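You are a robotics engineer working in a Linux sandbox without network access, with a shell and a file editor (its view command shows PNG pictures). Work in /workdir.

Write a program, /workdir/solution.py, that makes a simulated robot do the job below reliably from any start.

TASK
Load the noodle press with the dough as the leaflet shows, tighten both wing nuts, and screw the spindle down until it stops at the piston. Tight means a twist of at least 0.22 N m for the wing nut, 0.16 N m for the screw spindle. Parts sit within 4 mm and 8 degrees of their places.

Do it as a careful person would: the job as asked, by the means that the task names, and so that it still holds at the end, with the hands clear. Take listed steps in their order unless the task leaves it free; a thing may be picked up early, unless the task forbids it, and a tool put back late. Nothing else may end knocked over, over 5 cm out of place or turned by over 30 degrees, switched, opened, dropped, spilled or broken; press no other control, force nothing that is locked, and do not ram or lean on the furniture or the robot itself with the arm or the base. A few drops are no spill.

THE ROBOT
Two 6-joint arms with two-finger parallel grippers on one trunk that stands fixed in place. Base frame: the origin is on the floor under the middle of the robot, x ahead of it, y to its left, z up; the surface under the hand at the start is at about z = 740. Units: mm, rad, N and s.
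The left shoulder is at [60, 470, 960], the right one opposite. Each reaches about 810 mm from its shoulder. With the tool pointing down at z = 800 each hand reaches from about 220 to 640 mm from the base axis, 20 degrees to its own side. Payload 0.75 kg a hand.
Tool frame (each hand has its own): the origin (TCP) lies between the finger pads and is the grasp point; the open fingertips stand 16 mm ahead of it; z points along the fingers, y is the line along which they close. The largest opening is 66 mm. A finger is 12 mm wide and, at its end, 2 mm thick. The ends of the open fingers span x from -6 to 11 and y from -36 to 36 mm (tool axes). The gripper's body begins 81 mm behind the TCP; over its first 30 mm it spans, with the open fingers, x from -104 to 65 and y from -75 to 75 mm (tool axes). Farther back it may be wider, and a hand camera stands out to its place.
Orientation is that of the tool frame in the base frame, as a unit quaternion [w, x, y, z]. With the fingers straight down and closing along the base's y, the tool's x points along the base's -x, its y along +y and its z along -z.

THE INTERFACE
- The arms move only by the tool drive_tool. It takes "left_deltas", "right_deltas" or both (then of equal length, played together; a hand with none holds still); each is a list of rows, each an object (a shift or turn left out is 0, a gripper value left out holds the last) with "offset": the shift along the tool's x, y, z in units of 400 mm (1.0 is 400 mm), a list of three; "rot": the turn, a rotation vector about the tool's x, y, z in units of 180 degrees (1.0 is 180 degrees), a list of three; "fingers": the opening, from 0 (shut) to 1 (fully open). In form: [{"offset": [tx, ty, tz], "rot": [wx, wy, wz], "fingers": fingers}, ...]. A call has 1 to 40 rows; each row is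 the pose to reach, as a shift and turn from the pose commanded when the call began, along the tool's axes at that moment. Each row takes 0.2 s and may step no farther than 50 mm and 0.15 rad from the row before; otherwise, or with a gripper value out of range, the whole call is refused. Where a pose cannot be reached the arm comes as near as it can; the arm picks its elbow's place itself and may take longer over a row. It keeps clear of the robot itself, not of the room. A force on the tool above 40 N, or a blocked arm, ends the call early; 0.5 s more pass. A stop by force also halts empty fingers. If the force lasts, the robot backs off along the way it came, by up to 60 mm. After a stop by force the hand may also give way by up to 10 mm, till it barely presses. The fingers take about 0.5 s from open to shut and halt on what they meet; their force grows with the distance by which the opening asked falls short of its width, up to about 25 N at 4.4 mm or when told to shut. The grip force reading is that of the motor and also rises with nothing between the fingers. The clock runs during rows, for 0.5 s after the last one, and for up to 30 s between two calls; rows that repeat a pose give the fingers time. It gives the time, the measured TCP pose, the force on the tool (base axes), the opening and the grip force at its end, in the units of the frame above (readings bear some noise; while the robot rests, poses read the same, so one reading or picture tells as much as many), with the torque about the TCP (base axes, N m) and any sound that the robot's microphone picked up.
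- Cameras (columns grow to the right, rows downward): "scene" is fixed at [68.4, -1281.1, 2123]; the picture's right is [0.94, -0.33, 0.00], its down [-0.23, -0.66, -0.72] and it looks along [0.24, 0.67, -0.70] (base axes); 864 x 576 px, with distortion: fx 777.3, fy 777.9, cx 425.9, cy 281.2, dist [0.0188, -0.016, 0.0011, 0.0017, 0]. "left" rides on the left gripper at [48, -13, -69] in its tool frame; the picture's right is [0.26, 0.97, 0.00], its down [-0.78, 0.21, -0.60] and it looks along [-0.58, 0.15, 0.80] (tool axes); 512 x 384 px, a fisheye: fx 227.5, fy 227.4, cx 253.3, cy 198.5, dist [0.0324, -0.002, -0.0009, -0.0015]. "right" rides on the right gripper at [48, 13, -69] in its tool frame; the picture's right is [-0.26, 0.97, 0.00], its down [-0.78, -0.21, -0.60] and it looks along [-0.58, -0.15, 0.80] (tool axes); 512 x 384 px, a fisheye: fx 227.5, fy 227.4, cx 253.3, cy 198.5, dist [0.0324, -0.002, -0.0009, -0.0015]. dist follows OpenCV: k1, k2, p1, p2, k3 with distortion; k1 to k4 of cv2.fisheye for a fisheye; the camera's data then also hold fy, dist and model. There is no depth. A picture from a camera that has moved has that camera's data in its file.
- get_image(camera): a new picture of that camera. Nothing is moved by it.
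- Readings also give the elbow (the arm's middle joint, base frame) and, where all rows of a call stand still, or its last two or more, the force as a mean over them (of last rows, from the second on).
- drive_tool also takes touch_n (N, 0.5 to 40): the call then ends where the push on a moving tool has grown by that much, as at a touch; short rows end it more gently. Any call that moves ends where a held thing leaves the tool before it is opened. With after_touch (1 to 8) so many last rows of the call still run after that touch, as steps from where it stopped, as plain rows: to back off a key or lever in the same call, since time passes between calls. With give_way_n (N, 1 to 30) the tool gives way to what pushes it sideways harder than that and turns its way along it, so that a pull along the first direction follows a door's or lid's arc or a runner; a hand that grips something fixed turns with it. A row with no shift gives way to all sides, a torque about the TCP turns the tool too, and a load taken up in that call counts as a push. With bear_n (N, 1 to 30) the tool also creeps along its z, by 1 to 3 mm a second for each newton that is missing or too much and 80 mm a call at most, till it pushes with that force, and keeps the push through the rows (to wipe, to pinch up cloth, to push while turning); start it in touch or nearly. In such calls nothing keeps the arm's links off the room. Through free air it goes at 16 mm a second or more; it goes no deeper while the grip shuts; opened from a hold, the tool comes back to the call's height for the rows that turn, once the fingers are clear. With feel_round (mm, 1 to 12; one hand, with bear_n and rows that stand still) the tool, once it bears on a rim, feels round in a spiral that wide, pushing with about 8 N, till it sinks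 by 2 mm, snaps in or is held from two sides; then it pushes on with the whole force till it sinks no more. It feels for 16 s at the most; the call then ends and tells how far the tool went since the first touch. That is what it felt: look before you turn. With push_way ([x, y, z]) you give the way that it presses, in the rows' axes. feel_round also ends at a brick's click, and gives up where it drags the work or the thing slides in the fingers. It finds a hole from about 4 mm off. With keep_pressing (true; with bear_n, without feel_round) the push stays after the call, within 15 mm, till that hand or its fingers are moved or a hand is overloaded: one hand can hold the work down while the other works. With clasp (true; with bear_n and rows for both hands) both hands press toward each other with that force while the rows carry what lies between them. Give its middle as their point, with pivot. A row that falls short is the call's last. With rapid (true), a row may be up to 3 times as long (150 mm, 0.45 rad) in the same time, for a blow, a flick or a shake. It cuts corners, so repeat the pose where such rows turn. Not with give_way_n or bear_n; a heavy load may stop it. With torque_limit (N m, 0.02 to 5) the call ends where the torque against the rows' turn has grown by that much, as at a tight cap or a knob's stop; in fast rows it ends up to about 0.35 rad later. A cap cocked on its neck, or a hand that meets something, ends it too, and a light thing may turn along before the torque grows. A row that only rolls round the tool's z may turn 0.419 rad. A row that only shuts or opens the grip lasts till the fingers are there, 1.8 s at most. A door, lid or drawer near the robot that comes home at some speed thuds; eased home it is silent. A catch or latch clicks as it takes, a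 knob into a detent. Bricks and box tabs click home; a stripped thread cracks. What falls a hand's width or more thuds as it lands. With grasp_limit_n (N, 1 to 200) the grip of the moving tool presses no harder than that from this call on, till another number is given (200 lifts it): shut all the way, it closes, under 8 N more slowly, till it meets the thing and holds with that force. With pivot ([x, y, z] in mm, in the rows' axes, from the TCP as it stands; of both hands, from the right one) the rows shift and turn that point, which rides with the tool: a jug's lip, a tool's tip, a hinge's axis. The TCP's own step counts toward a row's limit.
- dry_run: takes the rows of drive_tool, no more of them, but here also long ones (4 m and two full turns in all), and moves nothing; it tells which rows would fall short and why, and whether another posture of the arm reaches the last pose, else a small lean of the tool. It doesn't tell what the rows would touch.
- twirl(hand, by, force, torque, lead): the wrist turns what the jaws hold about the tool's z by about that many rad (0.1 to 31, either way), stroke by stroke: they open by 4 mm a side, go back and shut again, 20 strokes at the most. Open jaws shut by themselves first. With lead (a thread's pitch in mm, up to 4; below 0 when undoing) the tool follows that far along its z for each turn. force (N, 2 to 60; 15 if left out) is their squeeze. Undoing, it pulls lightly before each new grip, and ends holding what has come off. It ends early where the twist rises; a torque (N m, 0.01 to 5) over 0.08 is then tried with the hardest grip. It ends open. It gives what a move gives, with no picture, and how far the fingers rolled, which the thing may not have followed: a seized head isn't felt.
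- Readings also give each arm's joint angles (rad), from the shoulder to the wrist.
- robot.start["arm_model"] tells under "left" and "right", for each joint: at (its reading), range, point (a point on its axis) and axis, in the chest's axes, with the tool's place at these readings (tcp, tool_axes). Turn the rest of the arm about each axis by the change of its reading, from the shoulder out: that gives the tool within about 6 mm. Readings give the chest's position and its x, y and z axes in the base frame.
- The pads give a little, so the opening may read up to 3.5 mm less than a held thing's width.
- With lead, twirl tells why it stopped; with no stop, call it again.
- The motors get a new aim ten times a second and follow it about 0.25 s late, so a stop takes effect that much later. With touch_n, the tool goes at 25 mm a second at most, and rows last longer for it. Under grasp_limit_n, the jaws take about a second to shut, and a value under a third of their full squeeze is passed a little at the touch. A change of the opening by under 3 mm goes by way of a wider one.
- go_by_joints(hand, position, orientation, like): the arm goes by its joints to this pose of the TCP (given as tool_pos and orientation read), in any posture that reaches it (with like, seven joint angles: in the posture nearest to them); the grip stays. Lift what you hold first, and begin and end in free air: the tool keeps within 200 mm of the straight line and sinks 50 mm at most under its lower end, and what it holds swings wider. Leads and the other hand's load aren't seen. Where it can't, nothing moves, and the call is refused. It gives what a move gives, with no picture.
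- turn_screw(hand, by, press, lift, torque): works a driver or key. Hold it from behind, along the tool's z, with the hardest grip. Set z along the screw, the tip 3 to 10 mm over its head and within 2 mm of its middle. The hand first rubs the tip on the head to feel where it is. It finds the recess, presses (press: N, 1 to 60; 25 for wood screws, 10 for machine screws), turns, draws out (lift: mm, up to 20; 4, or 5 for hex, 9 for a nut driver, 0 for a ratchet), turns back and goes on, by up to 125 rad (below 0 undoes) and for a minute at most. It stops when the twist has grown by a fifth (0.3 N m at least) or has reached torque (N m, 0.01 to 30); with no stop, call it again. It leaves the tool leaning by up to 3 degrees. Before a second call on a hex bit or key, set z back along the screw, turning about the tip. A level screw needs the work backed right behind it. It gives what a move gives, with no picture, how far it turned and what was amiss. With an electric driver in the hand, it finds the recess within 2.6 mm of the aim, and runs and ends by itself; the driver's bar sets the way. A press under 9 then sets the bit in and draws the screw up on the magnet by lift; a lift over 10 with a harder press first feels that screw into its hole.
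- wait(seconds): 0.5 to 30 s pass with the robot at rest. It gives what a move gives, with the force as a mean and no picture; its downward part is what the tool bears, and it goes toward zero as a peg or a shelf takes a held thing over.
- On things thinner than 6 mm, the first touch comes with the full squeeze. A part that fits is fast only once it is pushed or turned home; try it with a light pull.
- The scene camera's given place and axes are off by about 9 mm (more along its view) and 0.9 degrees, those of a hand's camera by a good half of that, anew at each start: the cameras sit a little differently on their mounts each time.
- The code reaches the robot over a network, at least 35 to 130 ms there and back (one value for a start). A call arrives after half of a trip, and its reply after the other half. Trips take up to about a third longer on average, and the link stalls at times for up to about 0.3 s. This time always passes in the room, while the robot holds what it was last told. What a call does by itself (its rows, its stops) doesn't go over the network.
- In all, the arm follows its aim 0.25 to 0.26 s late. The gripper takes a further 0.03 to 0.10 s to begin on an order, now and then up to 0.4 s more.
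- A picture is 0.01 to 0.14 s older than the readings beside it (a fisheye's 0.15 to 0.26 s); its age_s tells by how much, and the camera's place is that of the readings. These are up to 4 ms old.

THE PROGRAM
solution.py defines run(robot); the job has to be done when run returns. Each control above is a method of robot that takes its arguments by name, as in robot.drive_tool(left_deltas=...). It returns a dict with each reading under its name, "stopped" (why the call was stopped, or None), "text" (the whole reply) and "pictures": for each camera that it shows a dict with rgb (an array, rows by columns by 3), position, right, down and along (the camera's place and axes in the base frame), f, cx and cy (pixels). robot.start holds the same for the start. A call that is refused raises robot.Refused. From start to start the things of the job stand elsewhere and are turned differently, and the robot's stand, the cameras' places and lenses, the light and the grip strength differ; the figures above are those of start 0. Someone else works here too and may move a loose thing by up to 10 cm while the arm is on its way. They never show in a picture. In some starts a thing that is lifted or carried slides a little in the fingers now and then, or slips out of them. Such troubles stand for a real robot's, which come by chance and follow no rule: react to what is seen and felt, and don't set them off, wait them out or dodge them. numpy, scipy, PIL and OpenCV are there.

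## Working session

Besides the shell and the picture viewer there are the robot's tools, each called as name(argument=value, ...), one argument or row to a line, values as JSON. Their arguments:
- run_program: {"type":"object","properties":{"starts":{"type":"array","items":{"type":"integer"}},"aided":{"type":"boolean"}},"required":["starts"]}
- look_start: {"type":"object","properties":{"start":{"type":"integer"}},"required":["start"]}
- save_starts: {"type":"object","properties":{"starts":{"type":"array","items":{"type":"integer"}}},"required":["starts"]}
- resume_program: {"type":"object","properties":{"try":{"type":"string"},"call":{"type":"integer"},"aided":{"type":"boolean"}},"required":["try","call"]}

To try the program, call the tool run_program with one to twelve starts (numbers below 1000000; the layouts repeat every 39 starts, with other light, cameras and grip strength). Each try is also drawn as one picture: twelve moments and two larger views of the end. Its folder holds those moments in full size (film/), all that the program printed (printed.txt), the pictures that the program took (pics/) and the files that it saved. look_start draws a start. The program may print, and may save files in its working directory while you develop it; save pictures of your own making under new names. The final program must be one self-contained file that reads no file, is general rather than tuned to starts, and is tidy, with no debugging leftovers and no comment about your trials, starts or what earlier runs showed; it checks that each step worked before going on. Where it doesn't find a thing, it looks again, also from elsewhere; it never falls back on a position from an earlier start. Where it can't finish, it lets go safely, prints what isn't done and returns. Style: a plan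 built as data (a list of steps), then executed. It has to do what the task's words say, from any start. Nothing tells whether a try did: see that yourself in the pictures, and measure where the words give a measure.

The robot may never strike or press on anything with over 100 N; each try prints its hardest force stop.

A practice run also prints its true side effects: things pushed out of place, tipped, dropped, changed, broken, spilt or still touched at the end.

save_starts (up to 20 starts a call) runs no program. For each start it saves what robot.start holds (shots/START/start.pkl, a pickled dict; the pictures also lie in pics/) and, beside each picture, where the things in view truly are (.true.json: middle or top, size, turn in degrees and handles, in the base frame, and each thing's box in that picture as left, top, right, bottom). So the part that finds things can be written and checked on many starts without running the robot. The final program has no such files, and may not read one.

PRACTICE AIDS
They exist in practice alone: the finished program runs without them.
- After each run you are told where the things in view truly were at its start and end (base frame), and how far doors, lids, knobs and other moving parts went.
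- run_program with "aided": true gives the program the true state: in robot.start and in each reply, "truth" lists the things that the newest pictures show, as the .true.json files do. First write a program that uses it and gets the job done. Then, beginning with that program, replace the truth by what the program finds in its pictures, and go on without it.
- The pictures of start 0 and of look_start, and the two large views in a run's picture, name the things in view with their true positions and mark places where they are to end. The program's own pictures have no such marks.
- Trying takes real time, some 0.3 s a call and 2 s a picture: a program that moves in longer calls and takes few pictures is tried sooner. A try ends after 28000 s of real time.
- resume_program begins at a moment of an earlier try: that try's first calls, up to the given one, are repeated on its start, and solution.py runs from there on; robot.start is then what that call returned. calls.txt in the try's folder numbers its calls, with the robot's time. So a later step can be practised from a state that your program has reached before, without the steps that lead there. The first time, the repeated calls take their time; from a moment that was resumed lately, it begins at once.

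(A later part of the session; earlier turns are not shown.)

View /workdir/tmp/m.png

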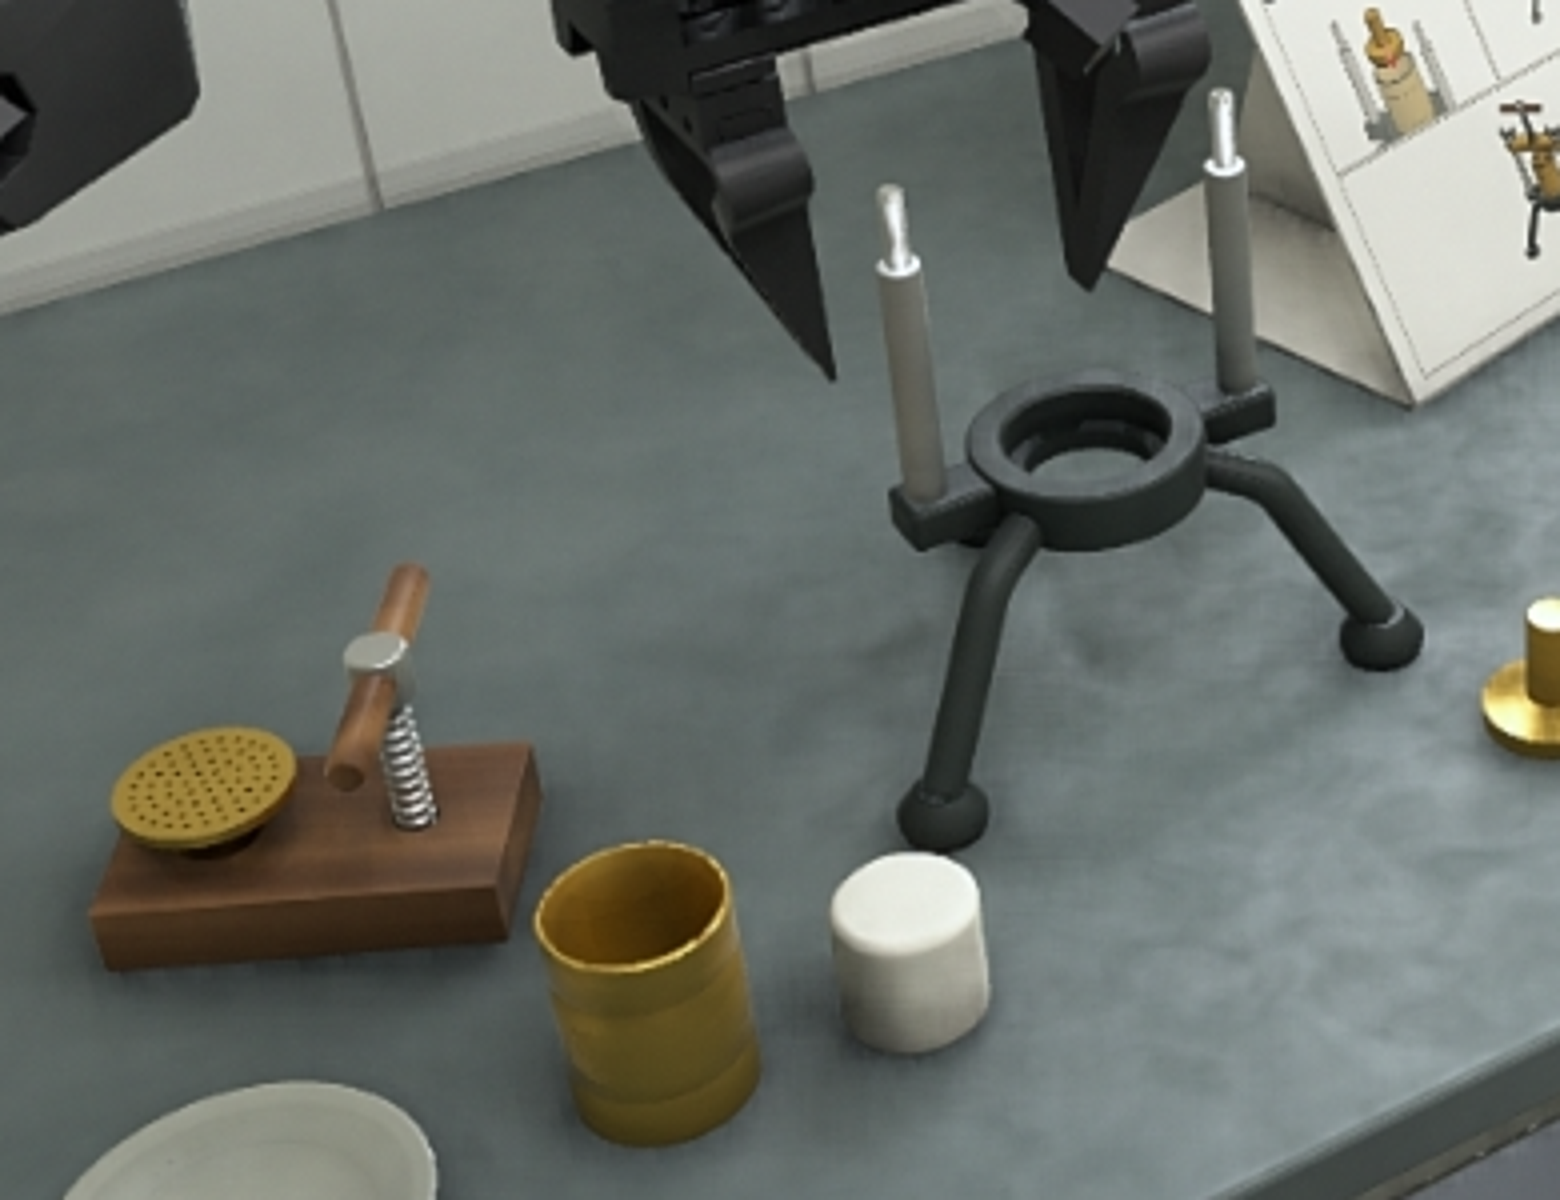

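look_start(
  start=35,
)

```text
time: 0.0
left_tool_pos: [268.8, 108.9, 1080.1]
left_orientation: [-0.006, 0.002, 1.0, 0.01]
left_force: [-0.8, 0.9, -0.9]
left_wrist_torque: [0.0, -0.02, -0.02]
left_grip_width: 66.2
left_finger_force: 0.0
left_joint angles: [1.045, 0.223, 0.0, 1.213, 0.0, 1.73, 1.042]
left_elbow: [120.1, 361.9, 1238.7]
right_tool_pos: [327.0, -132.0, 1054.2]
right_orientation: [-0.008, -0.003, 1.0, -0.007]
right_force: [0.4, -0.6, 0.7]
right_wrist_torque: [-0.02, 0.03, 0.05]
right_grip_width: 66.3
right_finger_force: 0.0
right_joint angles: [0.901, 0.264, 0.0, 1.239, 0.003, 1.66, 0.894]
right_elbow: [142.9, -365.4, 1235.5]
chest position: [-0.0, 0.0, 960.0]
chest axes: [[1.0, 0.0, 0.0], [0.0, 1.0, 0.0], [0.0, 0.0, 1.0]]
pictures: runs/003_start35/pics/000_scene.png, runs/003_start35/pics/000_right.png, runs/003_start35/pics/000_left.png
```

View /workdir/runs/003_start35/pics/000_scene.png

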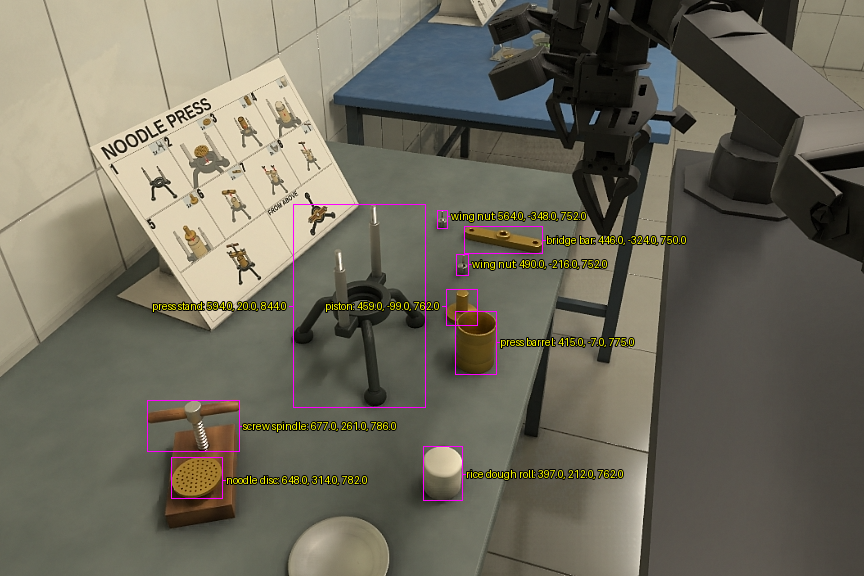

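```bash
cd /workdir; ls runs runs/003_start35; python3 -c "
from PIL import Image
W=Image.new('RGB',(512*4,384*3))
for i,s in enumerate([1,2,3,9,14,35]):
    for j,c in enumerate(['left','right']):
        W.paste(Image.open(f'shots/{s}/pics/000_{c}.png'),(((i%2)*2+1-j)*512,(i//2)*384))
W.save('tmp/m.png')
"
```

```text
runs:
003_start35

runs/003_start35:
pics
```

View /workdir/tmp/m.png

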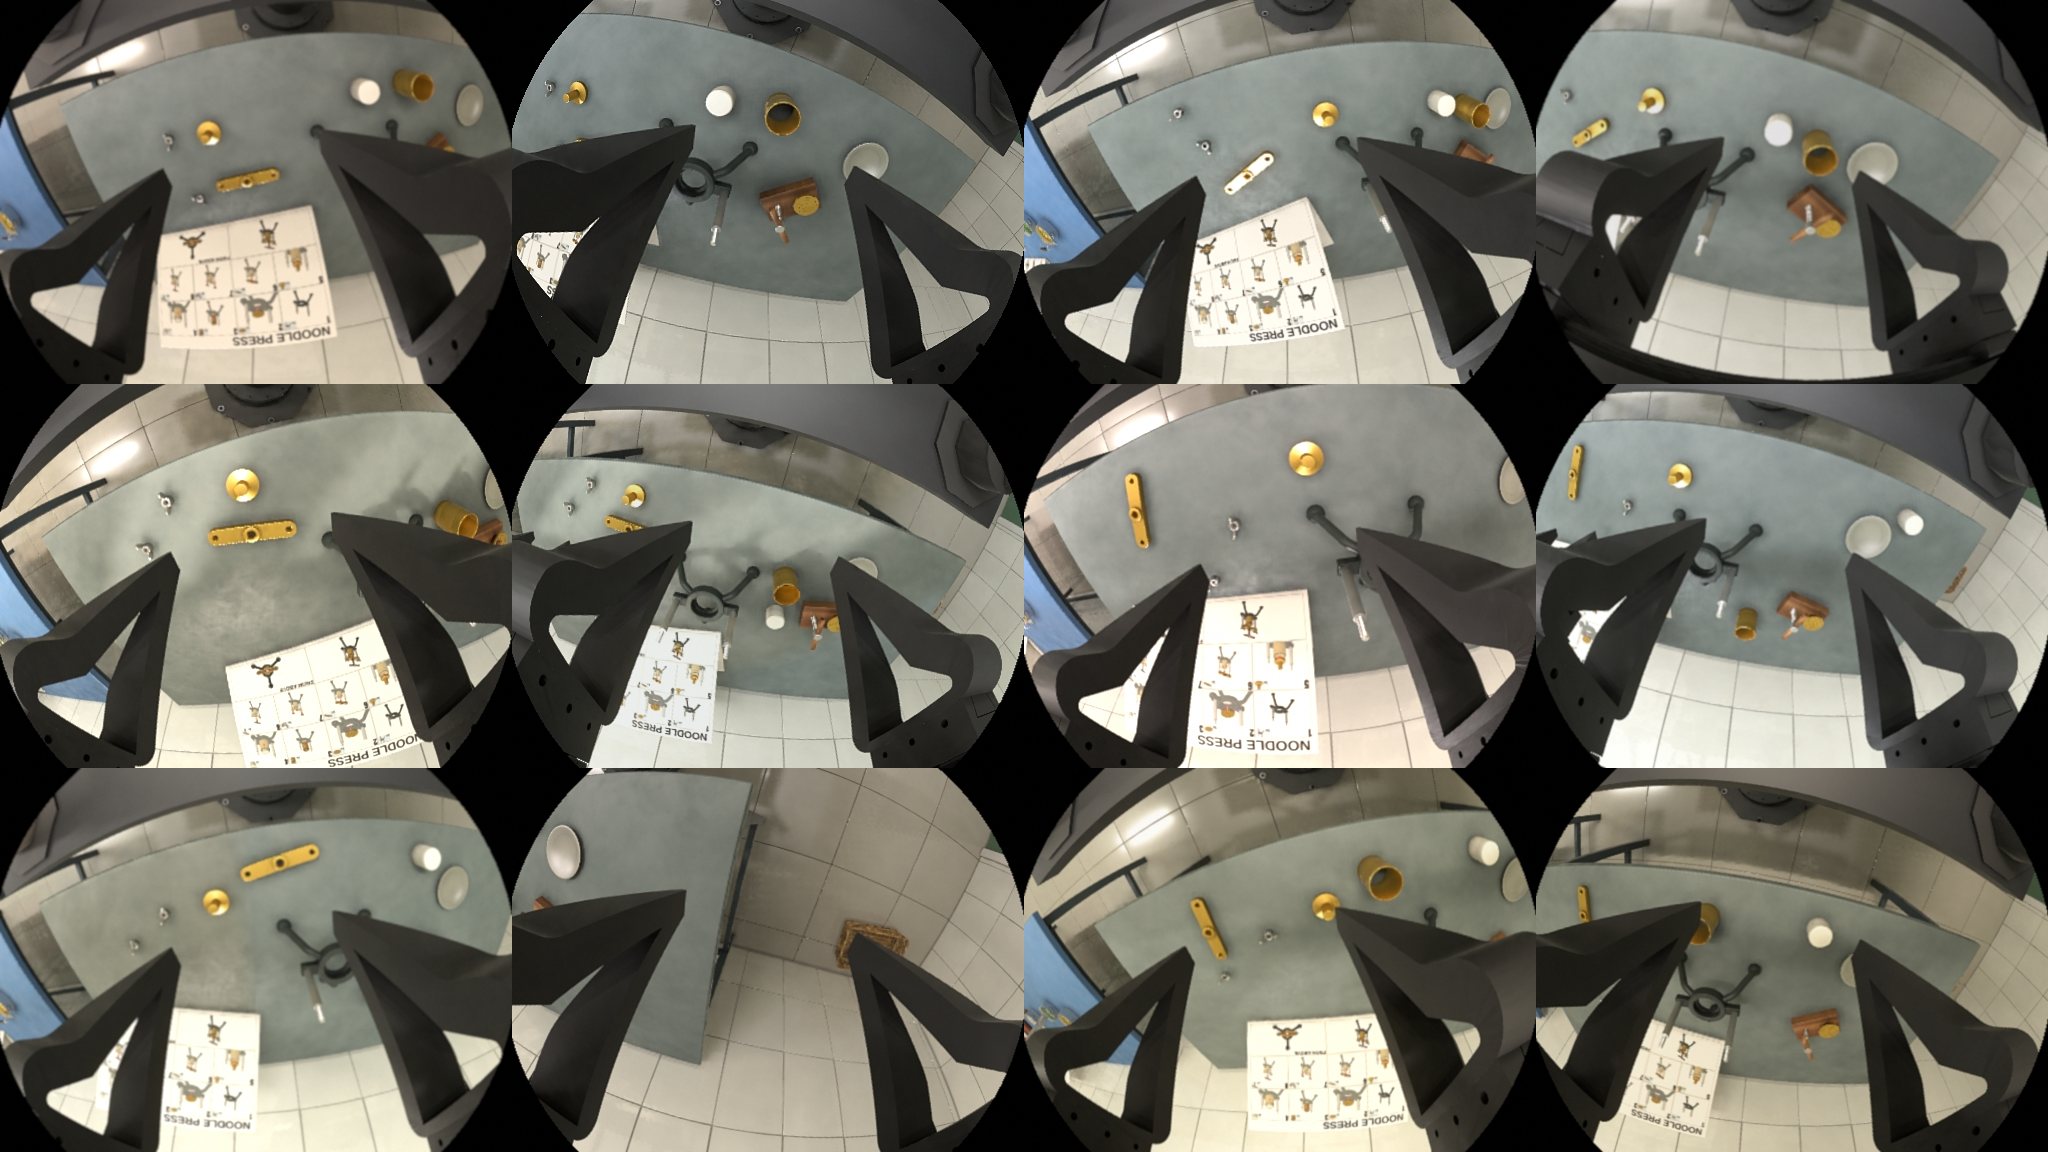

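```bash
cd /workdir; cat > tmp/a.py <<'E'
import pickle,numpy as np
for s in range(39):
    st=pickle.load(open(f'shots/{s}/start.pkl','rb'))
    p=st['pictures']
    print(s,st['left_tool_pos'],np.round(st['left_orientation'],2),st['right_tool_pos'],np.round(st['right_orientation'],2),st['chest position'],p['left']['f'],p['right']['f'],p['left']['cx'],p['scene']['f'])
from scipy.spatial.transform import Rotation as R
for s in [0,1,2,3,14]:
    st=pickle.load(open(f'shots/{s}/start.pkl','rb'))
    for h in ['left','right']:
        q=st[h+'_orientation'];Rm=R.from_quat(q[1:]+q[:1]).as_matrix();p=st['pictures'][h]
        print(s,h,np.round(Rm.T@(p['position']-st[h+'_tool_pos']),1),np.round(Rm.T@p['right'],3),np.round(Rm.T@p['along'],3),p['dist'])
E
python3 tmp/a.py
```

```text
0 [334.9, 113.7, 1015.5] [-0.01  0.    1.    0.01] [318.9, -150.7, 1065.5] [-0.01 -0.    1.   -0.01] [-0.2, -0.1, 960.0] 227.5 227.5 253.3 777.3
1 [276.3, 87.0, 1073.7] [-0.    0.    1.    0.01] [311.3, -168.6, 1106.4] [-0.   -0.    1.   -0.01] [-0.1, -0.1, 960.0] 227.5 227.5 253.3 777.3
2 [320.0, 151.0, 1044.0] [-0.01  0.    1.    0.01] [313.6, -162.5, 1100.3] [-0.01 -0.    1.   -0.01] [-0.1, -0.1, 960.1] 227.5 227.5 253.3 776.8
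3 [260.4, 126.2, 1099.7] [-0.    0.    1.    0.01] [337.1, -101.7, 1014.6] [-0.01 -0.    1.   -0.01] [-0.0, 0.1, 960.0] 227.5 227.5 253.3 634.7
4 [343.9, 80.1, 1014.1] [-0.01  0.    1.    0.01] [365.9, -340.6, 1074.7] [-0.01 -0.    1.   -0.  ] [-0.2, 0.0, 959.9] 227.5 227.5 253.3 777.3
5 [367.8, 198.3, 1015.7] [-0.01  0.    1.    0.01] [345.6, -68.3, 1014.4] [-0.01 -0.    1.   -0.01] [0.1, 0.1, 960.0] 227.5 227.5 253.3 571.9
6 [312.4, 166.5, 1039.4] [-0.01  0.    1.    0.01] [334.0, -111.7, 1015.4] [-0.01 -0.    1.   -0.01] [-0.0, 0.0, 960.2] 227.5 227.5 253.3 777.3
7 [277.4, 85.2, 1050.0] [-0.    0.    1.    0.01] [327.2, -131.8, 1015.8] [-0.01 -0.    1.   -0.01] [0.1, -0.0, 960.0] 227.5 227.5 253.3 776.7
8 [333.9, 116.5, 1014.9] [-0.01  0.    1.    0.01] [373.8, -185.3, 1015.3] [-0.01 -0.    1.   -0.01] [0.0, 0.1, 959.8] 227.5 227.5 253.3 777.3
9 [261.2, 125.2, 1103.1] [-0.    0.    1.    0.01] [338.8, -97.2, 1014.7] [-0.01 -0.    1.   -0.01] [0.1, 0.0, 960.1] 227.5 227.5 253.3 777.3
10 [314.9, 161.8, 1072.9] [-0.01  0.    1.    0.01] [318.0, -154.2, 1041.7] [-0.01  0.    1.   -0.01] [0.1, 0.1, 959.9] 227.5 227.5 253.3 682.2
11 [264.2, 119.4, 1067.2] [-0.    0.    1.    0.01] [307.5, -175.0, 1097.2] [-0.01 -0.    1.   -0.01] [0.2, -0.0, 960.0] 227.5 227.5 253.3 659.3
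12 [304.9, 181.1, 1101.1] [-0.01  0.    1.    0.01] [323.4, -141.6, 1015.8] [-0.01 -0.    1.   -0.01] [-0.1, 0.0, 960.2] 227.5 227.5 253.3 746.7
13 [366.9, 200.8, 1015.9] [-0.01  0.    1.    0.01] [326.7, -131.8, 1015.9] [-0.01 -0.    1.   -0.01] [0.0, 0.1, 960.2] 227.5 227.5 253.3 777.3
14 [310.7, 731.1, 1009.3] [-0.01 -0.    1.   -0.01] [270.6, -101.8, 1082.3] [-0.   -0.    1.   -0.01] [0.1, -0.1, 959.9] 227.5 227.5 253.3 777.3
15 [344.1, 79.1, 1014.6] [-0.01  0.    1.    0.01] [320.4, -149.2, 1016.6] [-0.01 -0.    1.   -0.01] [0.0, 0.0, 960.0] 227.5 227.5 253.3 520.6
16 [285.9, 42.9, 1052.3] [-0.    0.    1.    0.01] [305.2, -179.3, 1062.2] [-0.01 -0.    1.   -0.01] [0.1, -0.0, 960.3] 227.5 227.5 253.3 700.0
17 [320.0, 151.4, 1015.8] [-0.01  0.    1.    0.01] [277.1, -78.8, 1051.3] [-0.   -0.    1.   -0.01] [0.1, 0.1, 960.0] 227.5 227.5 253.3 777.3
18 [317.9, 156.1, 1083.2] [-0.01  0.    1.    0.01] [328.1, -130.1, 1016.1] [-0.01 -0.    1.   -0.01] [0.0, -0.2, 960.0] 227.5 227.5 253.3 777.3
19 [335.8, 110.2, 1015.5] [-0.01  0.    1.    0.01] [339.5, -242.9, 1068.1] [-0.01 -0.    1.   -0.  ] [0.3, 0.1, 960.1] 227.5 227.5 253.3 708.9
20 [306.5, 177.8, 1106.1] [-0.01  0.    1.    0.01] [269.6, -103.3, 1055.8] [-0.01 -0.    1.   -0.01] [-0.1, 0.1, 960.1] 227.5 227.5 253.3 777.3
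21 [269.0, 107.6, 1067.1] [-0.01  0.    1.    0.01] [277.0, -80.4, 1057.4] [-0.   -0.    1.   -0.01] [0.1, -0.1, 960.0] 227.5 227.5 253.3 635.3
22 [279.0, 79.0, 1078.6] [-0.    0.    1.    0.01] [312.0, -166.3, 1108.6] [-0.   -0.    1.   -0.01] [0.2, 0.0, 960.0] 227.5 227.5 253.3 777.3
23 [363.9, 205.9, 1016.0] [-0.01  0.    1.    0.01] [339.1, -96.0, 1044.6] [-0.01 -0.    1.   -0.01] [-0.0, -0.0, 960.0] 227.5 227.5 253.3 777.3
24 [365.5, 203.0, 1045.8] [-0.01  0.    1.    0.01] [342.9, -80.4, 1014.5] [-0.01 -0.    1.   -0.01] [0.2, 0.0, 960.0] 227.5 227.5 253.3 777.3
25 [324.6, 141.2, 1060.3] [-0.01  0.    1.    0.01] [312.2, -166.6, 1110.6] [-0.   -0.    1.   -0.01] [0.1, -0.0, 960.1] 227.5 227.5 253.3 580.5
26 [354.0, 222.6, 1061.3] [-0.01  0.    1.    0.01] [334.8, -111.1, 1015.3] [-0.   -0.    1.   -0.01] [0.0, -0.0, 960.0] 227.5 227.5 253.3 777.3
27 [352.3, 13.8, 1013.2] [-0.01  0.    1.    0.01] [422.9, -398.6, 1037.7] [-0.01  0.    1.   -0.  ] [0.1, -0.1, 960.2] 227.5 227.5 253.3 608.3
28 [336.2, 109.9, 1040.4] [-0.01  0.    1.    0.01] [314.8, -160.2, 1049.5] [-0.01 -0.    1.   -0.01] [-0.0, 0.0, 960.0] 227.5 227.5 253.3 777.3
29 [342.6, 85.4, 1034.8] [-0.01  0.    1.    0.01] [347.0, -233.7, 1064.0] [-0.01  0.    1.   -0.01] [0.0, -0.1, 960.0] 227.5 227.5 253.3 641.0
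30 [260.2, 128.4, 1078.6] [-0.01  0.    1.    0.01] [275.5, -86.1, 1082.1] [-0.   -0.    1.   -0.01] [0.0, 0.0, 960.0] 227.5 227.5 253.3 732.6
31 [395.1, 221.5, 1015.8] [-0.01  0.    1.    0.01] [336.5, -104.5, 1015.0] [-0.01 -0.    1.   -0.01] [-0.0, 0.1, 960.0] 227.5 227.5 253.3 777.3
32 [346.0, 235.8, 1090.1] [-0.01  0.    1.    0.01] [283.3, -56.9, 1067.0] [-0.   -0.    1.   -0.01] [0.0, 0.2, 960.0] 227.5 227.5 253.3 759.4
33 [336.8, 106.4, 1014.8] [-0.01  0.    1.    0.01] [319.0, -151.5, 1016.1] [-0.01 -0.    1.   -0.01] [0.0, -0.0, 960.0] 227.5 227.5 253.3 748.3
34 [270.2, 105.0, 1057.9] [-0.    0.    1.    0.01] [260.9, -124.6, 1084.6] [-0.   -0.    1.   -0.01] [0.0, 0.1, 959.9] 227.5 227.5 253.3 572.9
35 [268.8, 108.9, 1080.1] [-0.01  0.    1.    0.01] [327.0, -132.0, 1054.2] [-0.01 -0.    1.   -0.01] [-0.0, 0.0, 960.0] 227.5 227.5 253.3 699.4
36 [327.0, 134.3, 1015.9] [-0.01  0.    1.    0.01] [321.2, -146.3, 1015.7] [-0.01 -0.    1.   -0.01] [-0.1, -0.1, 960.1] 227.5 227.5 253.3 777.3
37 [324.7, 139.3, 1015.7] [-0.01  0.    1.    0.01] [328.3, -128.3, 1015.5] [-0.01 -0.    1.   -0.01] [-0.0, -0.1, 960.0] 227.5 227.5 253.3 777.3
38 [314.3, 163.0, 1094.2] [-0.01  0.    1.    0.01] [272.5, -95.7, 1061.7] [-0.   -0.    1.   -0.01] [-0.0, -0.1, 960.1] 227.5 227.5 253.3 600.7
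0 left [ 47.3 -13.1 -70.6] [0.258 0.966 0.001] [-0.575  0.152  0.804] [ 0.0324 -0.002  -0.0009 -0.0015]
0 right [ 47.6  12.2 -69.7] [-0.256  0.967  0.002] [-0.576 -0.155  0.803] [ 0.0324 -0.002  -0.0009 -0.0015]
1 left [ 48.3 -12.2 -70.7] [ 0.256  0.967 -0.002] [-0.576  0.154  0.803] [ 0.0324 -0.002  -0.0009 -0.0015]
1 right [ 48.3  13.2 -69.6] [-0.256  0.967  0.   ] [-0.575 -0.153  0.804] [ 0.0324 -0.002  -0.0009 -0.0015]
2 left [ 47.7 -12.  -70.3] [0.255 0.967 0.001] [-0.578  0.151  0.802] [ 0.0324 -0.002  -0.0009 -0.0015]
2 right [ 47.   12.6 -69.8] [-0.259  0.966 -0.001] [-0.578 -0.154  0.801] [ 0.0324 -0.002  -0.0009 -0.0015]
3 left [ 47.1 -12.8 -70.4] [0.256 0.967 0.   ] [-0.576  0.152  0.804] [ 0.0324 -0.002  -0.0009 -0.0015]
3 right [ 47.4  12.  -69.6] [-0.258  0.966 -0.   ] [-0.575 -0.153  0.803] [ 0.0324 -0.002  -0.0009 -0.0015]
14 left [ 48.1 -12.  -70.1] [0.256 0.967 0.   ] [-0.577  0.153  0.802] [ 0.0324 -0.002  -0.0009 -0.0015]
14 right [ 47.7  13.1 -69.9] [-0.257  0.966 -0.   ] [-0.576 -0.153  0.803] [ 0.0324 -0.002  -0.0009 -0.0015]
```

```bash
cd /workdir; cat > lib0.py <<'E'
import math, time, pickle
import numpy as np
from scipy.spatial.transform import Rotation as Rot
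np.set_printoptions(precision=2, suppress=True, linewidth=200)
def qmat(q): return Rot.from_quat([q[1],q[2],q[3],q[0]]).as_matrix()
def matq(R):
    q=Rot.from_matrix(R).as_quat(); return [float(q[3]),float(q[0]),float(q[1]),float(q[2])]
def rv(v): return Rot.from_rotvec(v).as_matrix()
def logR(R): return Rot.from_matrix(R).as_rotvec()
DOWN=np.diag([-1.,1,-1])
def ori(yaw,tilt=0,head=None):
    """yaw: direction of -x tool; tilt: lean of z toward head"""
    yaw=math.radians(yaw); head=yaw if head is None else math.radians(head)
    return rv(math.radians(tilt)*np.array([math.sin(head),-math.cos(head),0]))@rv([0,0,yaw])@DOWN
class Dev:
    def __init__(s,robot):
        s.r=robot; s.last=robot.start; s.log=[]
        s.cmd={h:s.pose(h) for h in ('left','right')}
        s.rec('start',{},robot.start)
    def pose(s,h): return np.array(s.last[h+'_tool_pos']),qmat(s.last[h+'_orientation'])
    def rec(s,name,kw,r):
        s.log.append((name,kw,r))
    def call(s,name,**kw):
        t=time.time(); r=getattr(s.r,name)(**kw); s.dt=time.time()-t
        if 'left_tool_pos' in r: s.last=r
        s.rec(name,kw,dict(r,cmd=dict(s.cmd))); return r
    def save(s): pickle.dump(s.log,open('log.pkl','wb'))
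    def move(s,h,p,R=None,g=None,step=30,astep=0.12,hold=0,**kw):
        p0,R0=s.cmd[h]; R=R0 if R is None else R; p=np.array(p,float)
        d=R0.T@(p-p0); w=logR(R0.T@R)
        n=int(max(1,math.ceil(np.linalg.norm(d)/step),math.ceil(np.linalg.norm(w)/astep)))
        rows=[dict(offset=list(d*k/n/400),rot=list(w*k/n/math.pi)) for k in list(range(1,n+1))+[n]*hold]
        if g is not None:
            for r in rows: r['fingers']=g
        s.cmd[h]=(p,R)
        r=s.call('drive_tool',**{h+'_deltas':rows},**kw)
        pm,Rm=s.pose(h)
        print(f"{h} t={r['time']} dt={s.dt:.2f} cmd {p} err {pm-p} rot {np.degrees(logR(Rm@R.T))} F {r[h+'_force']} T {r[h+'_wrist_torque']} w {r[h+'_grip_width']} gf {r[h+'_finger_force']} q {r[h+'_joint angles']} stop {r['stopped']}")
        return r
    def pic(s,c): return s.call('get_image',camera=c)
E
cat > exp.py <<'E'
def run(robot):
    d=Dev(robot)
    print(robot.start.keys())
    r=d.move('left',[380,150,1020],ori(-30,0))
    print(r.keys(), r['text'], r.get('pictures',{}).keys())
    r=d.pic('left'); print(d.dt, r.keys(), r['text'])
    for p,R in [([519,20,980],ori(-45,0)),([519,20,980],ori(-45,20)),([519,20,980],ori(-45,30)),([519,20,850],ori(-45,0))]:
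        p0,R0=d.cmd['left']
        r=d.call('dry_run',left_deltas=[dict(offset=list(R0.T@(np.array(p)-p0)/400),rot=list(logR(R0.T@R)/math.pi))]); print(d.dt,r['text'])
    for p,R in [([450,80,1010],ori(-45,15)),([490,50,990],ori(-45,25)),([519,20,990],ori(-45,35)),([519,20,990],ori(-15,35,-45)),([519,20,990],ori(-75,35,-45)),([470,20,990],ori(0,25,-45)),([560,200,900],ori(-30,0)),([600,240,870],ori(-25,10)),([400,220,900],ori(-25,0))]:
        d.move('left',p,R); d.pic('left')
    for p,R in [([420,-160,860],ori(30,0)),([450,-259,830],ori(30,0)),([450,-259,790],ori(30,0)),([450,-259,790],ori(30,30)),([435,-387,830],ori(30,0)),([435,-387,830],ori(0,30))]:
        d.move('right',p,R); d.pic('right')
    d.pic('scene')
    d.save()
E
cat lib0.py exp.py > solution.py
```

```text
(no output)
```

run_program(
  starts=[0],
  aided=true,
)

```text
start 0: the program ran to its end; ended at 30 s after 37 calls; force stops 0; side effects: none; picture: runs/004_start0/film.png
truly, at the start (base frame, mm): noodle disc middle [627.0, 275.0, 782.0], turned 66.0 degrees; press barrel middle [388.0, 220.0, 775.0], turned 83.0 degrees; rice dough roll middle [346.0, 27.0, 762.0], turned 26.0 degrees; piston middle [423.0, -141.0, 762.0], turned -70.0 degrees; bridge bar middle [435.0, -387.0, 750.0], turned 45.0 degrees; wing nut middle [460.0, -259.0, 752.0], turned 53.0 degrees; wing nut middle [620.0, -210.0, 752.0], turned 143.0 degrees; screw spindle middle [603.0, 220.0, 786.0], turned -24.0 degrees; press stand middle [544.0, 20.0, 844.0], turned -90.0 degrees; steel saucer middle [420.0, 340.0, 745.0], turned 90.0 degrees; parts block middle [615.0, 247.0, 760.0], turned -114.0 degrees
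truly, at the end (base frame, mm): noodle disc middle [627.0, 275.0, 782.0], turned 66.0 degrees; press barrel middle [388.0, 220.0, 775.0], turned 83.0 degrees; rice dough roll middle [346.0, 27.0, 762.0], turned 26.0 degrees; piston middle [423.0, -141.0, 762.0], turned -70.0 degrees; bridge bar middle [435.0, -387.0, 750.0], turned 45.0 degrees; wing nut middle [460.0, -259.0, 752.0], turned 53.0 degrees; wing nut middle [620.0, -210.0, 752.0], turned 143.0 degrees; screw spindle middle [603.0, 220.0, 786.0], turned -24.0 degrees; steel saucer middle [420.0, 340.0, 745.0], turned 90.0 degrees; press stand middle [544.0, 20.0, 844.0], turned -90.0 degrees; parts block middle [615.0, 247.0, 760.0], turned -114.0 degrees; leaflet middle [816.0, -290.0, 873.0], turned -80.0 degrees
73, 0.646, 0.0, 0.956, 0.012, 0.944, -0.012] stop None
left t=7.5 dt=1.34 cmd [519.  20. 990.] err [-1.2 -0.5  0.6] rot [ 0.15  0.22 -0.43] F [-1.6, 2.2, 1.0] T [0.04, -0.12, -0.05] w 66.1 gf 0.0 q [0.773, 0.648, 0.0, 0.953, 0.014, 0.935, 0.499] stop None
left t=10.0 dt=2.20 cmd [519.  20. 990.] err [-1.1 -0.2  0.3] rot [-0.2   0.5   0.43] F [-4.5, 3.7, -0.7] T [-0.04, -0.01, 0.0] w 66.1 gf 0.1 q [0.773, 0.648, 0.0, 0.953, 0.012, 0.935, -0.531] stop None
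left t=12.9 dt=2.44 cmd [470.  20. 990.] err [  1.9   3.1 -12.2] rot [1.28 0.95 0.05] F [-0.1, 1.7, -2.0] T [-0.02, -0.07, -0.04] w 66.1 gf 0.0 q [0.834, 0.648, 0.0, 0.93, -0.024, 1.155, 0.838] stop None
left t=15.2 dt=1.96 cmd [560. 200. 900.] err [-1.9 -1.   1.6] rot [-0.6   0.4   0.57] F [-10.4, 5.5, -1.3] T [-0.04, -0.03, 0.1] w 66.1 gf 0.0 q [0.494, 0.866, 0.0, 0.731, 0.012, 1.545, -0.021] stop None
left t=16.6 dt=1.07 cmd [600. 240. 870.] err [ -3.8  -0.8 -13.3] rot [0.01 1.78 0.15] F [10.6, -5.6, -1.5] T [0.02, 0.0, 0.06] w 66.1 gf 0.0 q [0.4, 0.831, 0.0, 0.955, 0.019, 1.211, -0.038] stop None
left t=18.7 dt=1.38 cmd [400. 220. 900.] err [ 1.1 -0.2 -4.8] rot [ 0.01  0.58 -0.07] F [5.3, -3.5, -1.1] T [0.04, 0.06, -0.06] w 66.1 gf 0.1 q [0.63, 0.332, 0.0, 1.684, 0.007, 1.134, 0.188] stop None
right t=21.0 dt=1.77 cmd [ 420. -160.  860.] err [-2.1  0.5  3.1] rot [ 0.22  0.06 -0.34] F [-4.6, -2.6, 1.1] T [-0.05, 0.06, -0.04] w 65.9 gf 0.1 q [0.714, 0.525, 0.0, 1.482, 0.003, 1.136, 0.192] stop None
right t=22.6 dt=1.24 cmd [ 450. -259.  830.] err [-0.1  1.7 -4.7] rot [ 0.04  0.72 -0.34] F [6.8, 2.5, -2.4] T [-0.06, 0.04, 0.02] w 65.9 gf 0.1 q [0.496, 0.508, 0.0, 1.658, 0.009, 0.986, -0.028] stop None
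right t=23.7 dt=0.89 cmd [ 450. -259.  790.] err [2.2 3.3 6.1] rot [ 0.7  -0.41 -0.34] F [1.9, 0.1, 2.9] T [-0.05, 0.04, -0.02] w 65.9 gf 0.0 q [0.497, 0.559, 0.0, 1.684, 0.01, 0.887, -0.03] stop None
right t=25.4 dt=2.09 cmd [ 450. -259.  790.] err [-1.6  4.5 -4.1] rot [-0.02  0.83  0.19] F [4.2, 3.2, -3.1] T [-0.01, 0.05, 0.01] w 65.9 gf 0.0 q [0.497, 0.426, 0.0, 2.119, 0.246, 0.087, -0.267] stop None
right t=27.1 dt=1.53 cmd [ 435. -387.  830.] err [-5.   3.3 -4.9] rot [ 0.71  0.9  -0.57] F [-2.1, -0.6, -2.9] T [0.04, 0.01, -0.11] w 65.9 gf 0.0 q [0.222, 0.342, 0.0, 1.948, 0.019, 0.864, -0.305] stop None
right t=29.3 dt=1.79 cmd [ 435. -387.  830.] err [ 0.8  0.4 -2. ] rot [ 0.48  0.68 -0.46] F [4.3, 1.0, -1.9] T [-0.06, 0.05, 0.02] w 65.9 gf 0.0 q [0.29, 0.183, 0.0, 2.327, -0.784, 0.194, 1.04] stop None
```

```bash
cd /workdir; ls runs/004_start0 runs/004_start0/pics | head -40; head -c 6000 runs/004_start0/printed.txt; head -5 runs/004_start0/calls.txt
```

```text
runs/004_start0:
calls.txt
film
film.png
log.pkl
pics
printed.txt
solution.py

runs/004_start0/pics:
000_left.json
000_left.png
000_right.json
000_right.png
000_scene.json
000_scene.png
002_left.json
002_left.png
008_left.json
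008_left.png
010_left.json
010_left.png
013_left.json
013_left.png
015_left.json
015_left.png
017_left.json
017_left.png
020_left.json
020_left.png
022_left.json
022_left.png
024_left.json
024_left.png
027_left.json
027_left.png
029_right.json
029_right.png
031_right.json
031_right.png
dict_keys(['stopped', 'text', 'time', 'left_tool_pos', 'left_orientation', 'left_force', 'left_wrist_torque', 'left_grip_width', 'left_finger_force', 'left_joint angles', 'left_elbow', 'right_tool_pos', 'right_orientation', 'right_force', 'right_wrist_torque', 'right_grip_width', 'right_finger_force', 'right_joint angles', 'right_elbow', 'chest position', 'chest axes', 'truth', 'pictures', 'arm_model'])
left t=1.6 dt=1.23 cmd [ 380.  150. 1020.] err [-2.7 -0.7 -4. ] rot [0.37 0.49 0.34] F [-0.3, 0.7, -1.3] T [0.09, 0.04, 0.03] w 66.1 gf 0.1 q [0.791, 0.33, 0.0, 1.269, 0.002, 1.553, 0.271] stop None
dict_keys(['stopped', 'text', 'time', 'left_tool_pos', 'left_orientation', 'left_force', 'left_wrist_torque', 'left_grip_width', 'left_finger_force', 'left_joint angles', 'left_elbow', 'right_tool_pos', 'right_orientation', 'right_force', 'right_wrist_torque', 'right_grip_width', 'right_finger_force', 'right_joint angles', 'right_elbow', "left joints allow a turn about the tool's z of", 'chest position', 'chest axes', 'truth', 'pictures']) time: 1.6
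left_tool_pos: [377.3, 149.3, 1016.0]
left_orientation: [-0.005, 0.256, 0.967, 0.002]
left_force: [-0.3, 0.7, -1.3]
left_wrist_torque: [0.09, 0.04, 0.03]
left_grip_width: 66.1
left_finger_force: 0.1
left_joint angles: [0.791, 0.33, 0.0, 1.269, 0.002, 1.553, 0.271]
left_elbow: [166.4, 362.4, 1224.4]
right_tool_pos: [318.8, -150.8, 1065.5]
right_orientation: [-0.007, -0.003, 1.0, -0.008]
right_force: [0.1, -0.6, -0.5]
right_wrist_torque: [0.09, 0.0, 0.02]
right_grip_width: 65.9
right_finger_force: 0.1
right_joint angles: [0.888, 0.194, 0.0, 1.302, 0.002, 1.667, 0.883]
right_elbow: [133.7, -381.2, 1241.2]
left joints allow a turn about the tool's z of: [3.316, -2.793]
chest position: [-0.2, -0.1, 960.0]
chest axes: [[1.0, 0.0, 0.0], [0.0, 1.0, 0.0], [0.0, 0.0, 1.0]] dict_keys([])
1.6789088249206543 dict_keys(['stopped', 'text', 'taken', 'truth', 'pictures']) taken
0.25954532623291016 left hand would fall short: row 1 (row 1: the arm is stretched; short by 89.0 mm and 0.122 rad; no clear posture reaches the last pose from here)
0.22020554542541504 left hand would fall short: row 1 (row 1: the arm is stretched; short by 13.0 mm and 0.035 rad; no clear posture reaches the last pose from here; it does with the tool turned by [-0.192, -0.192, 0.0] rad about the base axes)
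0.16446757316589355 every row is in reach
0.2721066474914551 left hand would fall short: row 1 (row 1: the arm is stretched; short by 74.0 mm and 0.07 rad; no clear posture reaches the last pose from here; it does with the tool turned by [-0.367, -0.367, 0.0] rad about the base axes)
left t=3.5 dt=1.30 cmd [ 450.   80. 1010.] err [-3.9  1.   1.3] rot [0.32 0.59 0.32] F [-7.1, 5.0, -2.3] T [0.04, 0.09, 0.09] w 66.1 gf 0.0 q [0.789, 0.511, 0.0, 1.018, 0.0, 1.363, 0.009] stop None
left t=4.7 dt=0.83 cmd [490.  50. 990.] err [-3.9  0.8 -0.3] rot [0.32 0.64 0.22] F [-6.3, 6.0, -1.8] T [0.09, 0.04, 0.09] w 66.1 gf 0.1 q [0.775, 0.586, 0.0, 1.004, 0.009, 1.129, -0.01] stop None
left t=5.8 dt=0.90 cmd [519.  20. 990.] err [-2.9  1.3 -0.4] rot [0.3  0.79 0.13] F [-6.6, 6.3, -1.0] T [-0.02, 0.08, 0.03] w 66.1 gf 0.2 q [0.773, 0.646, 0.0, 0.956, 0.012, 0.944, -0.012] stop None
left t=7.5 dt=1.34 cmd [519.  20. 990.] err [-1.2 -0.5  0.6] rot [ 0.15  0.22 -0.43] F [-1.6, 2.2, 1.0] T [0.04, -0.12, -0.05] w 66.1 gf 0.0 q [0.773, 0.648, 0.0, 0.953, 0.014, 0.935, 0.499] stop None
left t=10.0 dt=2.20 cmd [519.  20. 990.] err [-1.1 -0.2  0.3] rot [-0.2   0.5   0.43] F [-4.5, 3.7, -0.7] T [-0.04, -0.01, 0.0] w 66.1 gf 0.1 q [0.773, 0.648, 0.0, 0.953, 0.012, 0.935, -0.531] stop None
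left t=12.9 dt=2.44 cmd [470.  20. 990.] err [  1.9   3.1 -12.2] rot [1.28 0.95 0.05] F [-0.1, 1.7, -2.0] T [-0.02, -0.07, -0.04] w 66.1 gf 0.0 q [0.834, 0.648, 0.0, 0.93, -0.024, 1.155, 0.838] stop None
left t=15.2 dt=1.96 cmd [560. 200. 900.] err [-1.9 -1.   1.6] rot [-0.6   0.4   0.57] F [-10.4, 5.5, -1.3] T [-0.04, -0.03, 0.1] w 66.1 gf 0.0 q [0.494, 0.866, 0.0, 0.731, 0.012, 1.545, -0.021] stop None
left t=16.6 dt=1.07 cmd [600. 240. 870.] err [ -3.8  -0.8 -13.3] rot [0.01 1.78 0.15] F [10.6, -5.6, -1.5] T [0.02, 0.0, 0.06] w 66.1 gf 0.0 q [0.4, 0.831, 0.0, 0.955, 0.019, 1.211, -0.038] stop None
left t=18.7 dt=1.38 cmd [400. 220. 900.] err [ 1.1 -0.2 -4.8] rot [ 0.01  0.58 -0.07] F [5.3, -3.5, -1.1] T [0.04, 0.06, -0.06] w 66.1 gf 0.1 q [0.63, 0.332, 0.0, 1.684, 0.007, 1.134, 0.188] stop None
right t=21.0 dt=1.77 cmd [ 420. -160.  860.] err [-2.1  0.5  3.1] rot [ 0.22  0.06 -0.34] F [-4.6, -2.6, 1.1] T [-0.05, 0.06, -0.04] w 65.9 gf 0.1 q [0.714, 0.525, 0.0, 1.482, 0.003, 1.136, 0.192] stop None
right t=22.6 dt=1.24 cmd [ 450. -259.  830.] err [-0.1  1.7 -4.7] rot [ 0.04  0.72 -0.34] F [6.8, 2.5, -2.4] T [-0.06, 0.04, 0.02] w 65.9 gf 0.1 q [0.496, 0.508, 0.0, 1.658, 0.009, 0.986, -0.028] stop None
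right t=23.7 dt=0.89 cmd [ 450. -259.  790.] err [2.2 3.3 6.1] rot [ 0.7  -0.41 -0.34] F [1.9, 0.1, 2.9] T [-0.05, 0.04, -0.02] w 65.9 gf 0.0 q [0.497, 0.559, 0.0, 1.684, 0.01, 0.887, -0.03] stop None
right t=25.4 dt=2.09 cmd [ 450. -259.  790.] err [-1.6  4.5 -4.1] rot [-0.02  0.83  0.19] F [4.2, 3.2, -3.1] T [-0.01, 0.05, 0.01] w 65.9 gf 0.0 q [0.497, 0.426, 0.0, 2.119, 0.246, 0.087, -0.267] stop None
right t=27.1 dt=1.53 cmd [ 435. -387.  830.] err [-5.   3.3 -4.9] rot [ 0.71  0.9  -0.57] F [-2.1, -0.6, -2.9] T [0.04, 0.01, -0.11] w 65.9 gf 0.0 q [0.222, 0.342, 0.0, 1.948, 0.019, 0.864, -0.305] stop None
right t=29.3 dt=1.79 cmd [ 435. -387.  830.] err [ 0.8  0.4 -2. ] rot [ 0.48  0.68 -0.46] F [4.3, 1.0, -1.9] T [-0.06, 0.05, 0.02] w 65.9 gf 0.0 q [0.29, 0.183, 0.0, 2.327, -0.784, 0.194, 1.04] stop None
1 1.6 s drive_tool
2 1.7 s get_image
3 1.8 s dry_run
4 1.9 s dry_run
5 2.0 s dry_run
```

View /workdir/runs/004_start0/film.png

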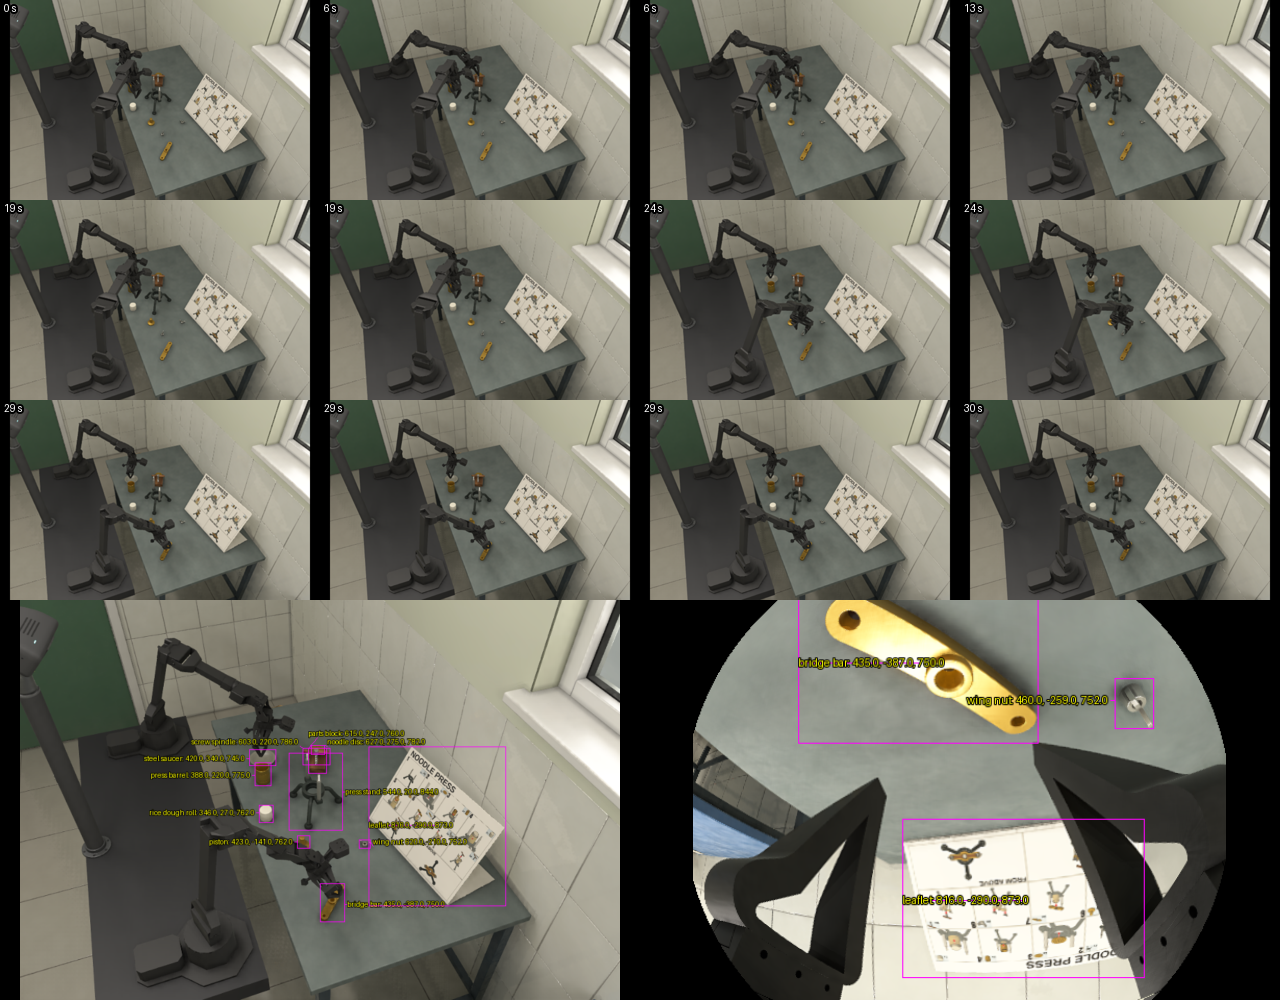

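```bash
cd /workdir; cat > mont.py <<'E'
import sys
from PIL import Image, ImageDraw
# usage: mont.py cols scale [crop=l,t,r,b] files...
cols=int(sys.argv[1]); sc=float(sys.argv[2]); fs=sys.argv[3:]; crop=None
if fs[0].startswith('crop='): crop=tuple(map(int,fs[0][5:].split(','))); fs=fs[1:]
ims=[Image.open(f).convert('RGB') for f in fs]
if crop: ims=[m.crop(crop) for m in ims]
ims=[m.resize((int(m.width*sc),int(m.height*sc)),Image.BICUBIC) for m in ims]
w=max(m.width for m in ims);h=max(m.height for m in ims)
W=Image.new('RGB',(w*cols,h*((len(ims)+cols-1)//cols)))
for i,(m,f) in enumerate(zip(ims,fs)):
    ImageDraw.Draw(m).text((3,3),f.split('/')[-1][:-4],fill=(255,0,255)); W.paste(m,((i%cols)*w,(i//cols)*h))
W.save('/workdir/tmp/m.png')
E
cd runs/004_start0/pics; python3 /workdir/mont.py 4 1 008_left.png 010_left.png 013_left.png 015_left.png 017_left.png 020_left.png 022_left.png 024_left.png 027_left.png 029_right.png 03[1-9]_right.png; ls | tail -12
```

```text
031_right.json
031_right.png
033_right.json
033_right.png
036_right.json
036_right.png
038_right.json
038_right.png
041_right.json
041_right.png
042_scene.json
042_scene.png
```

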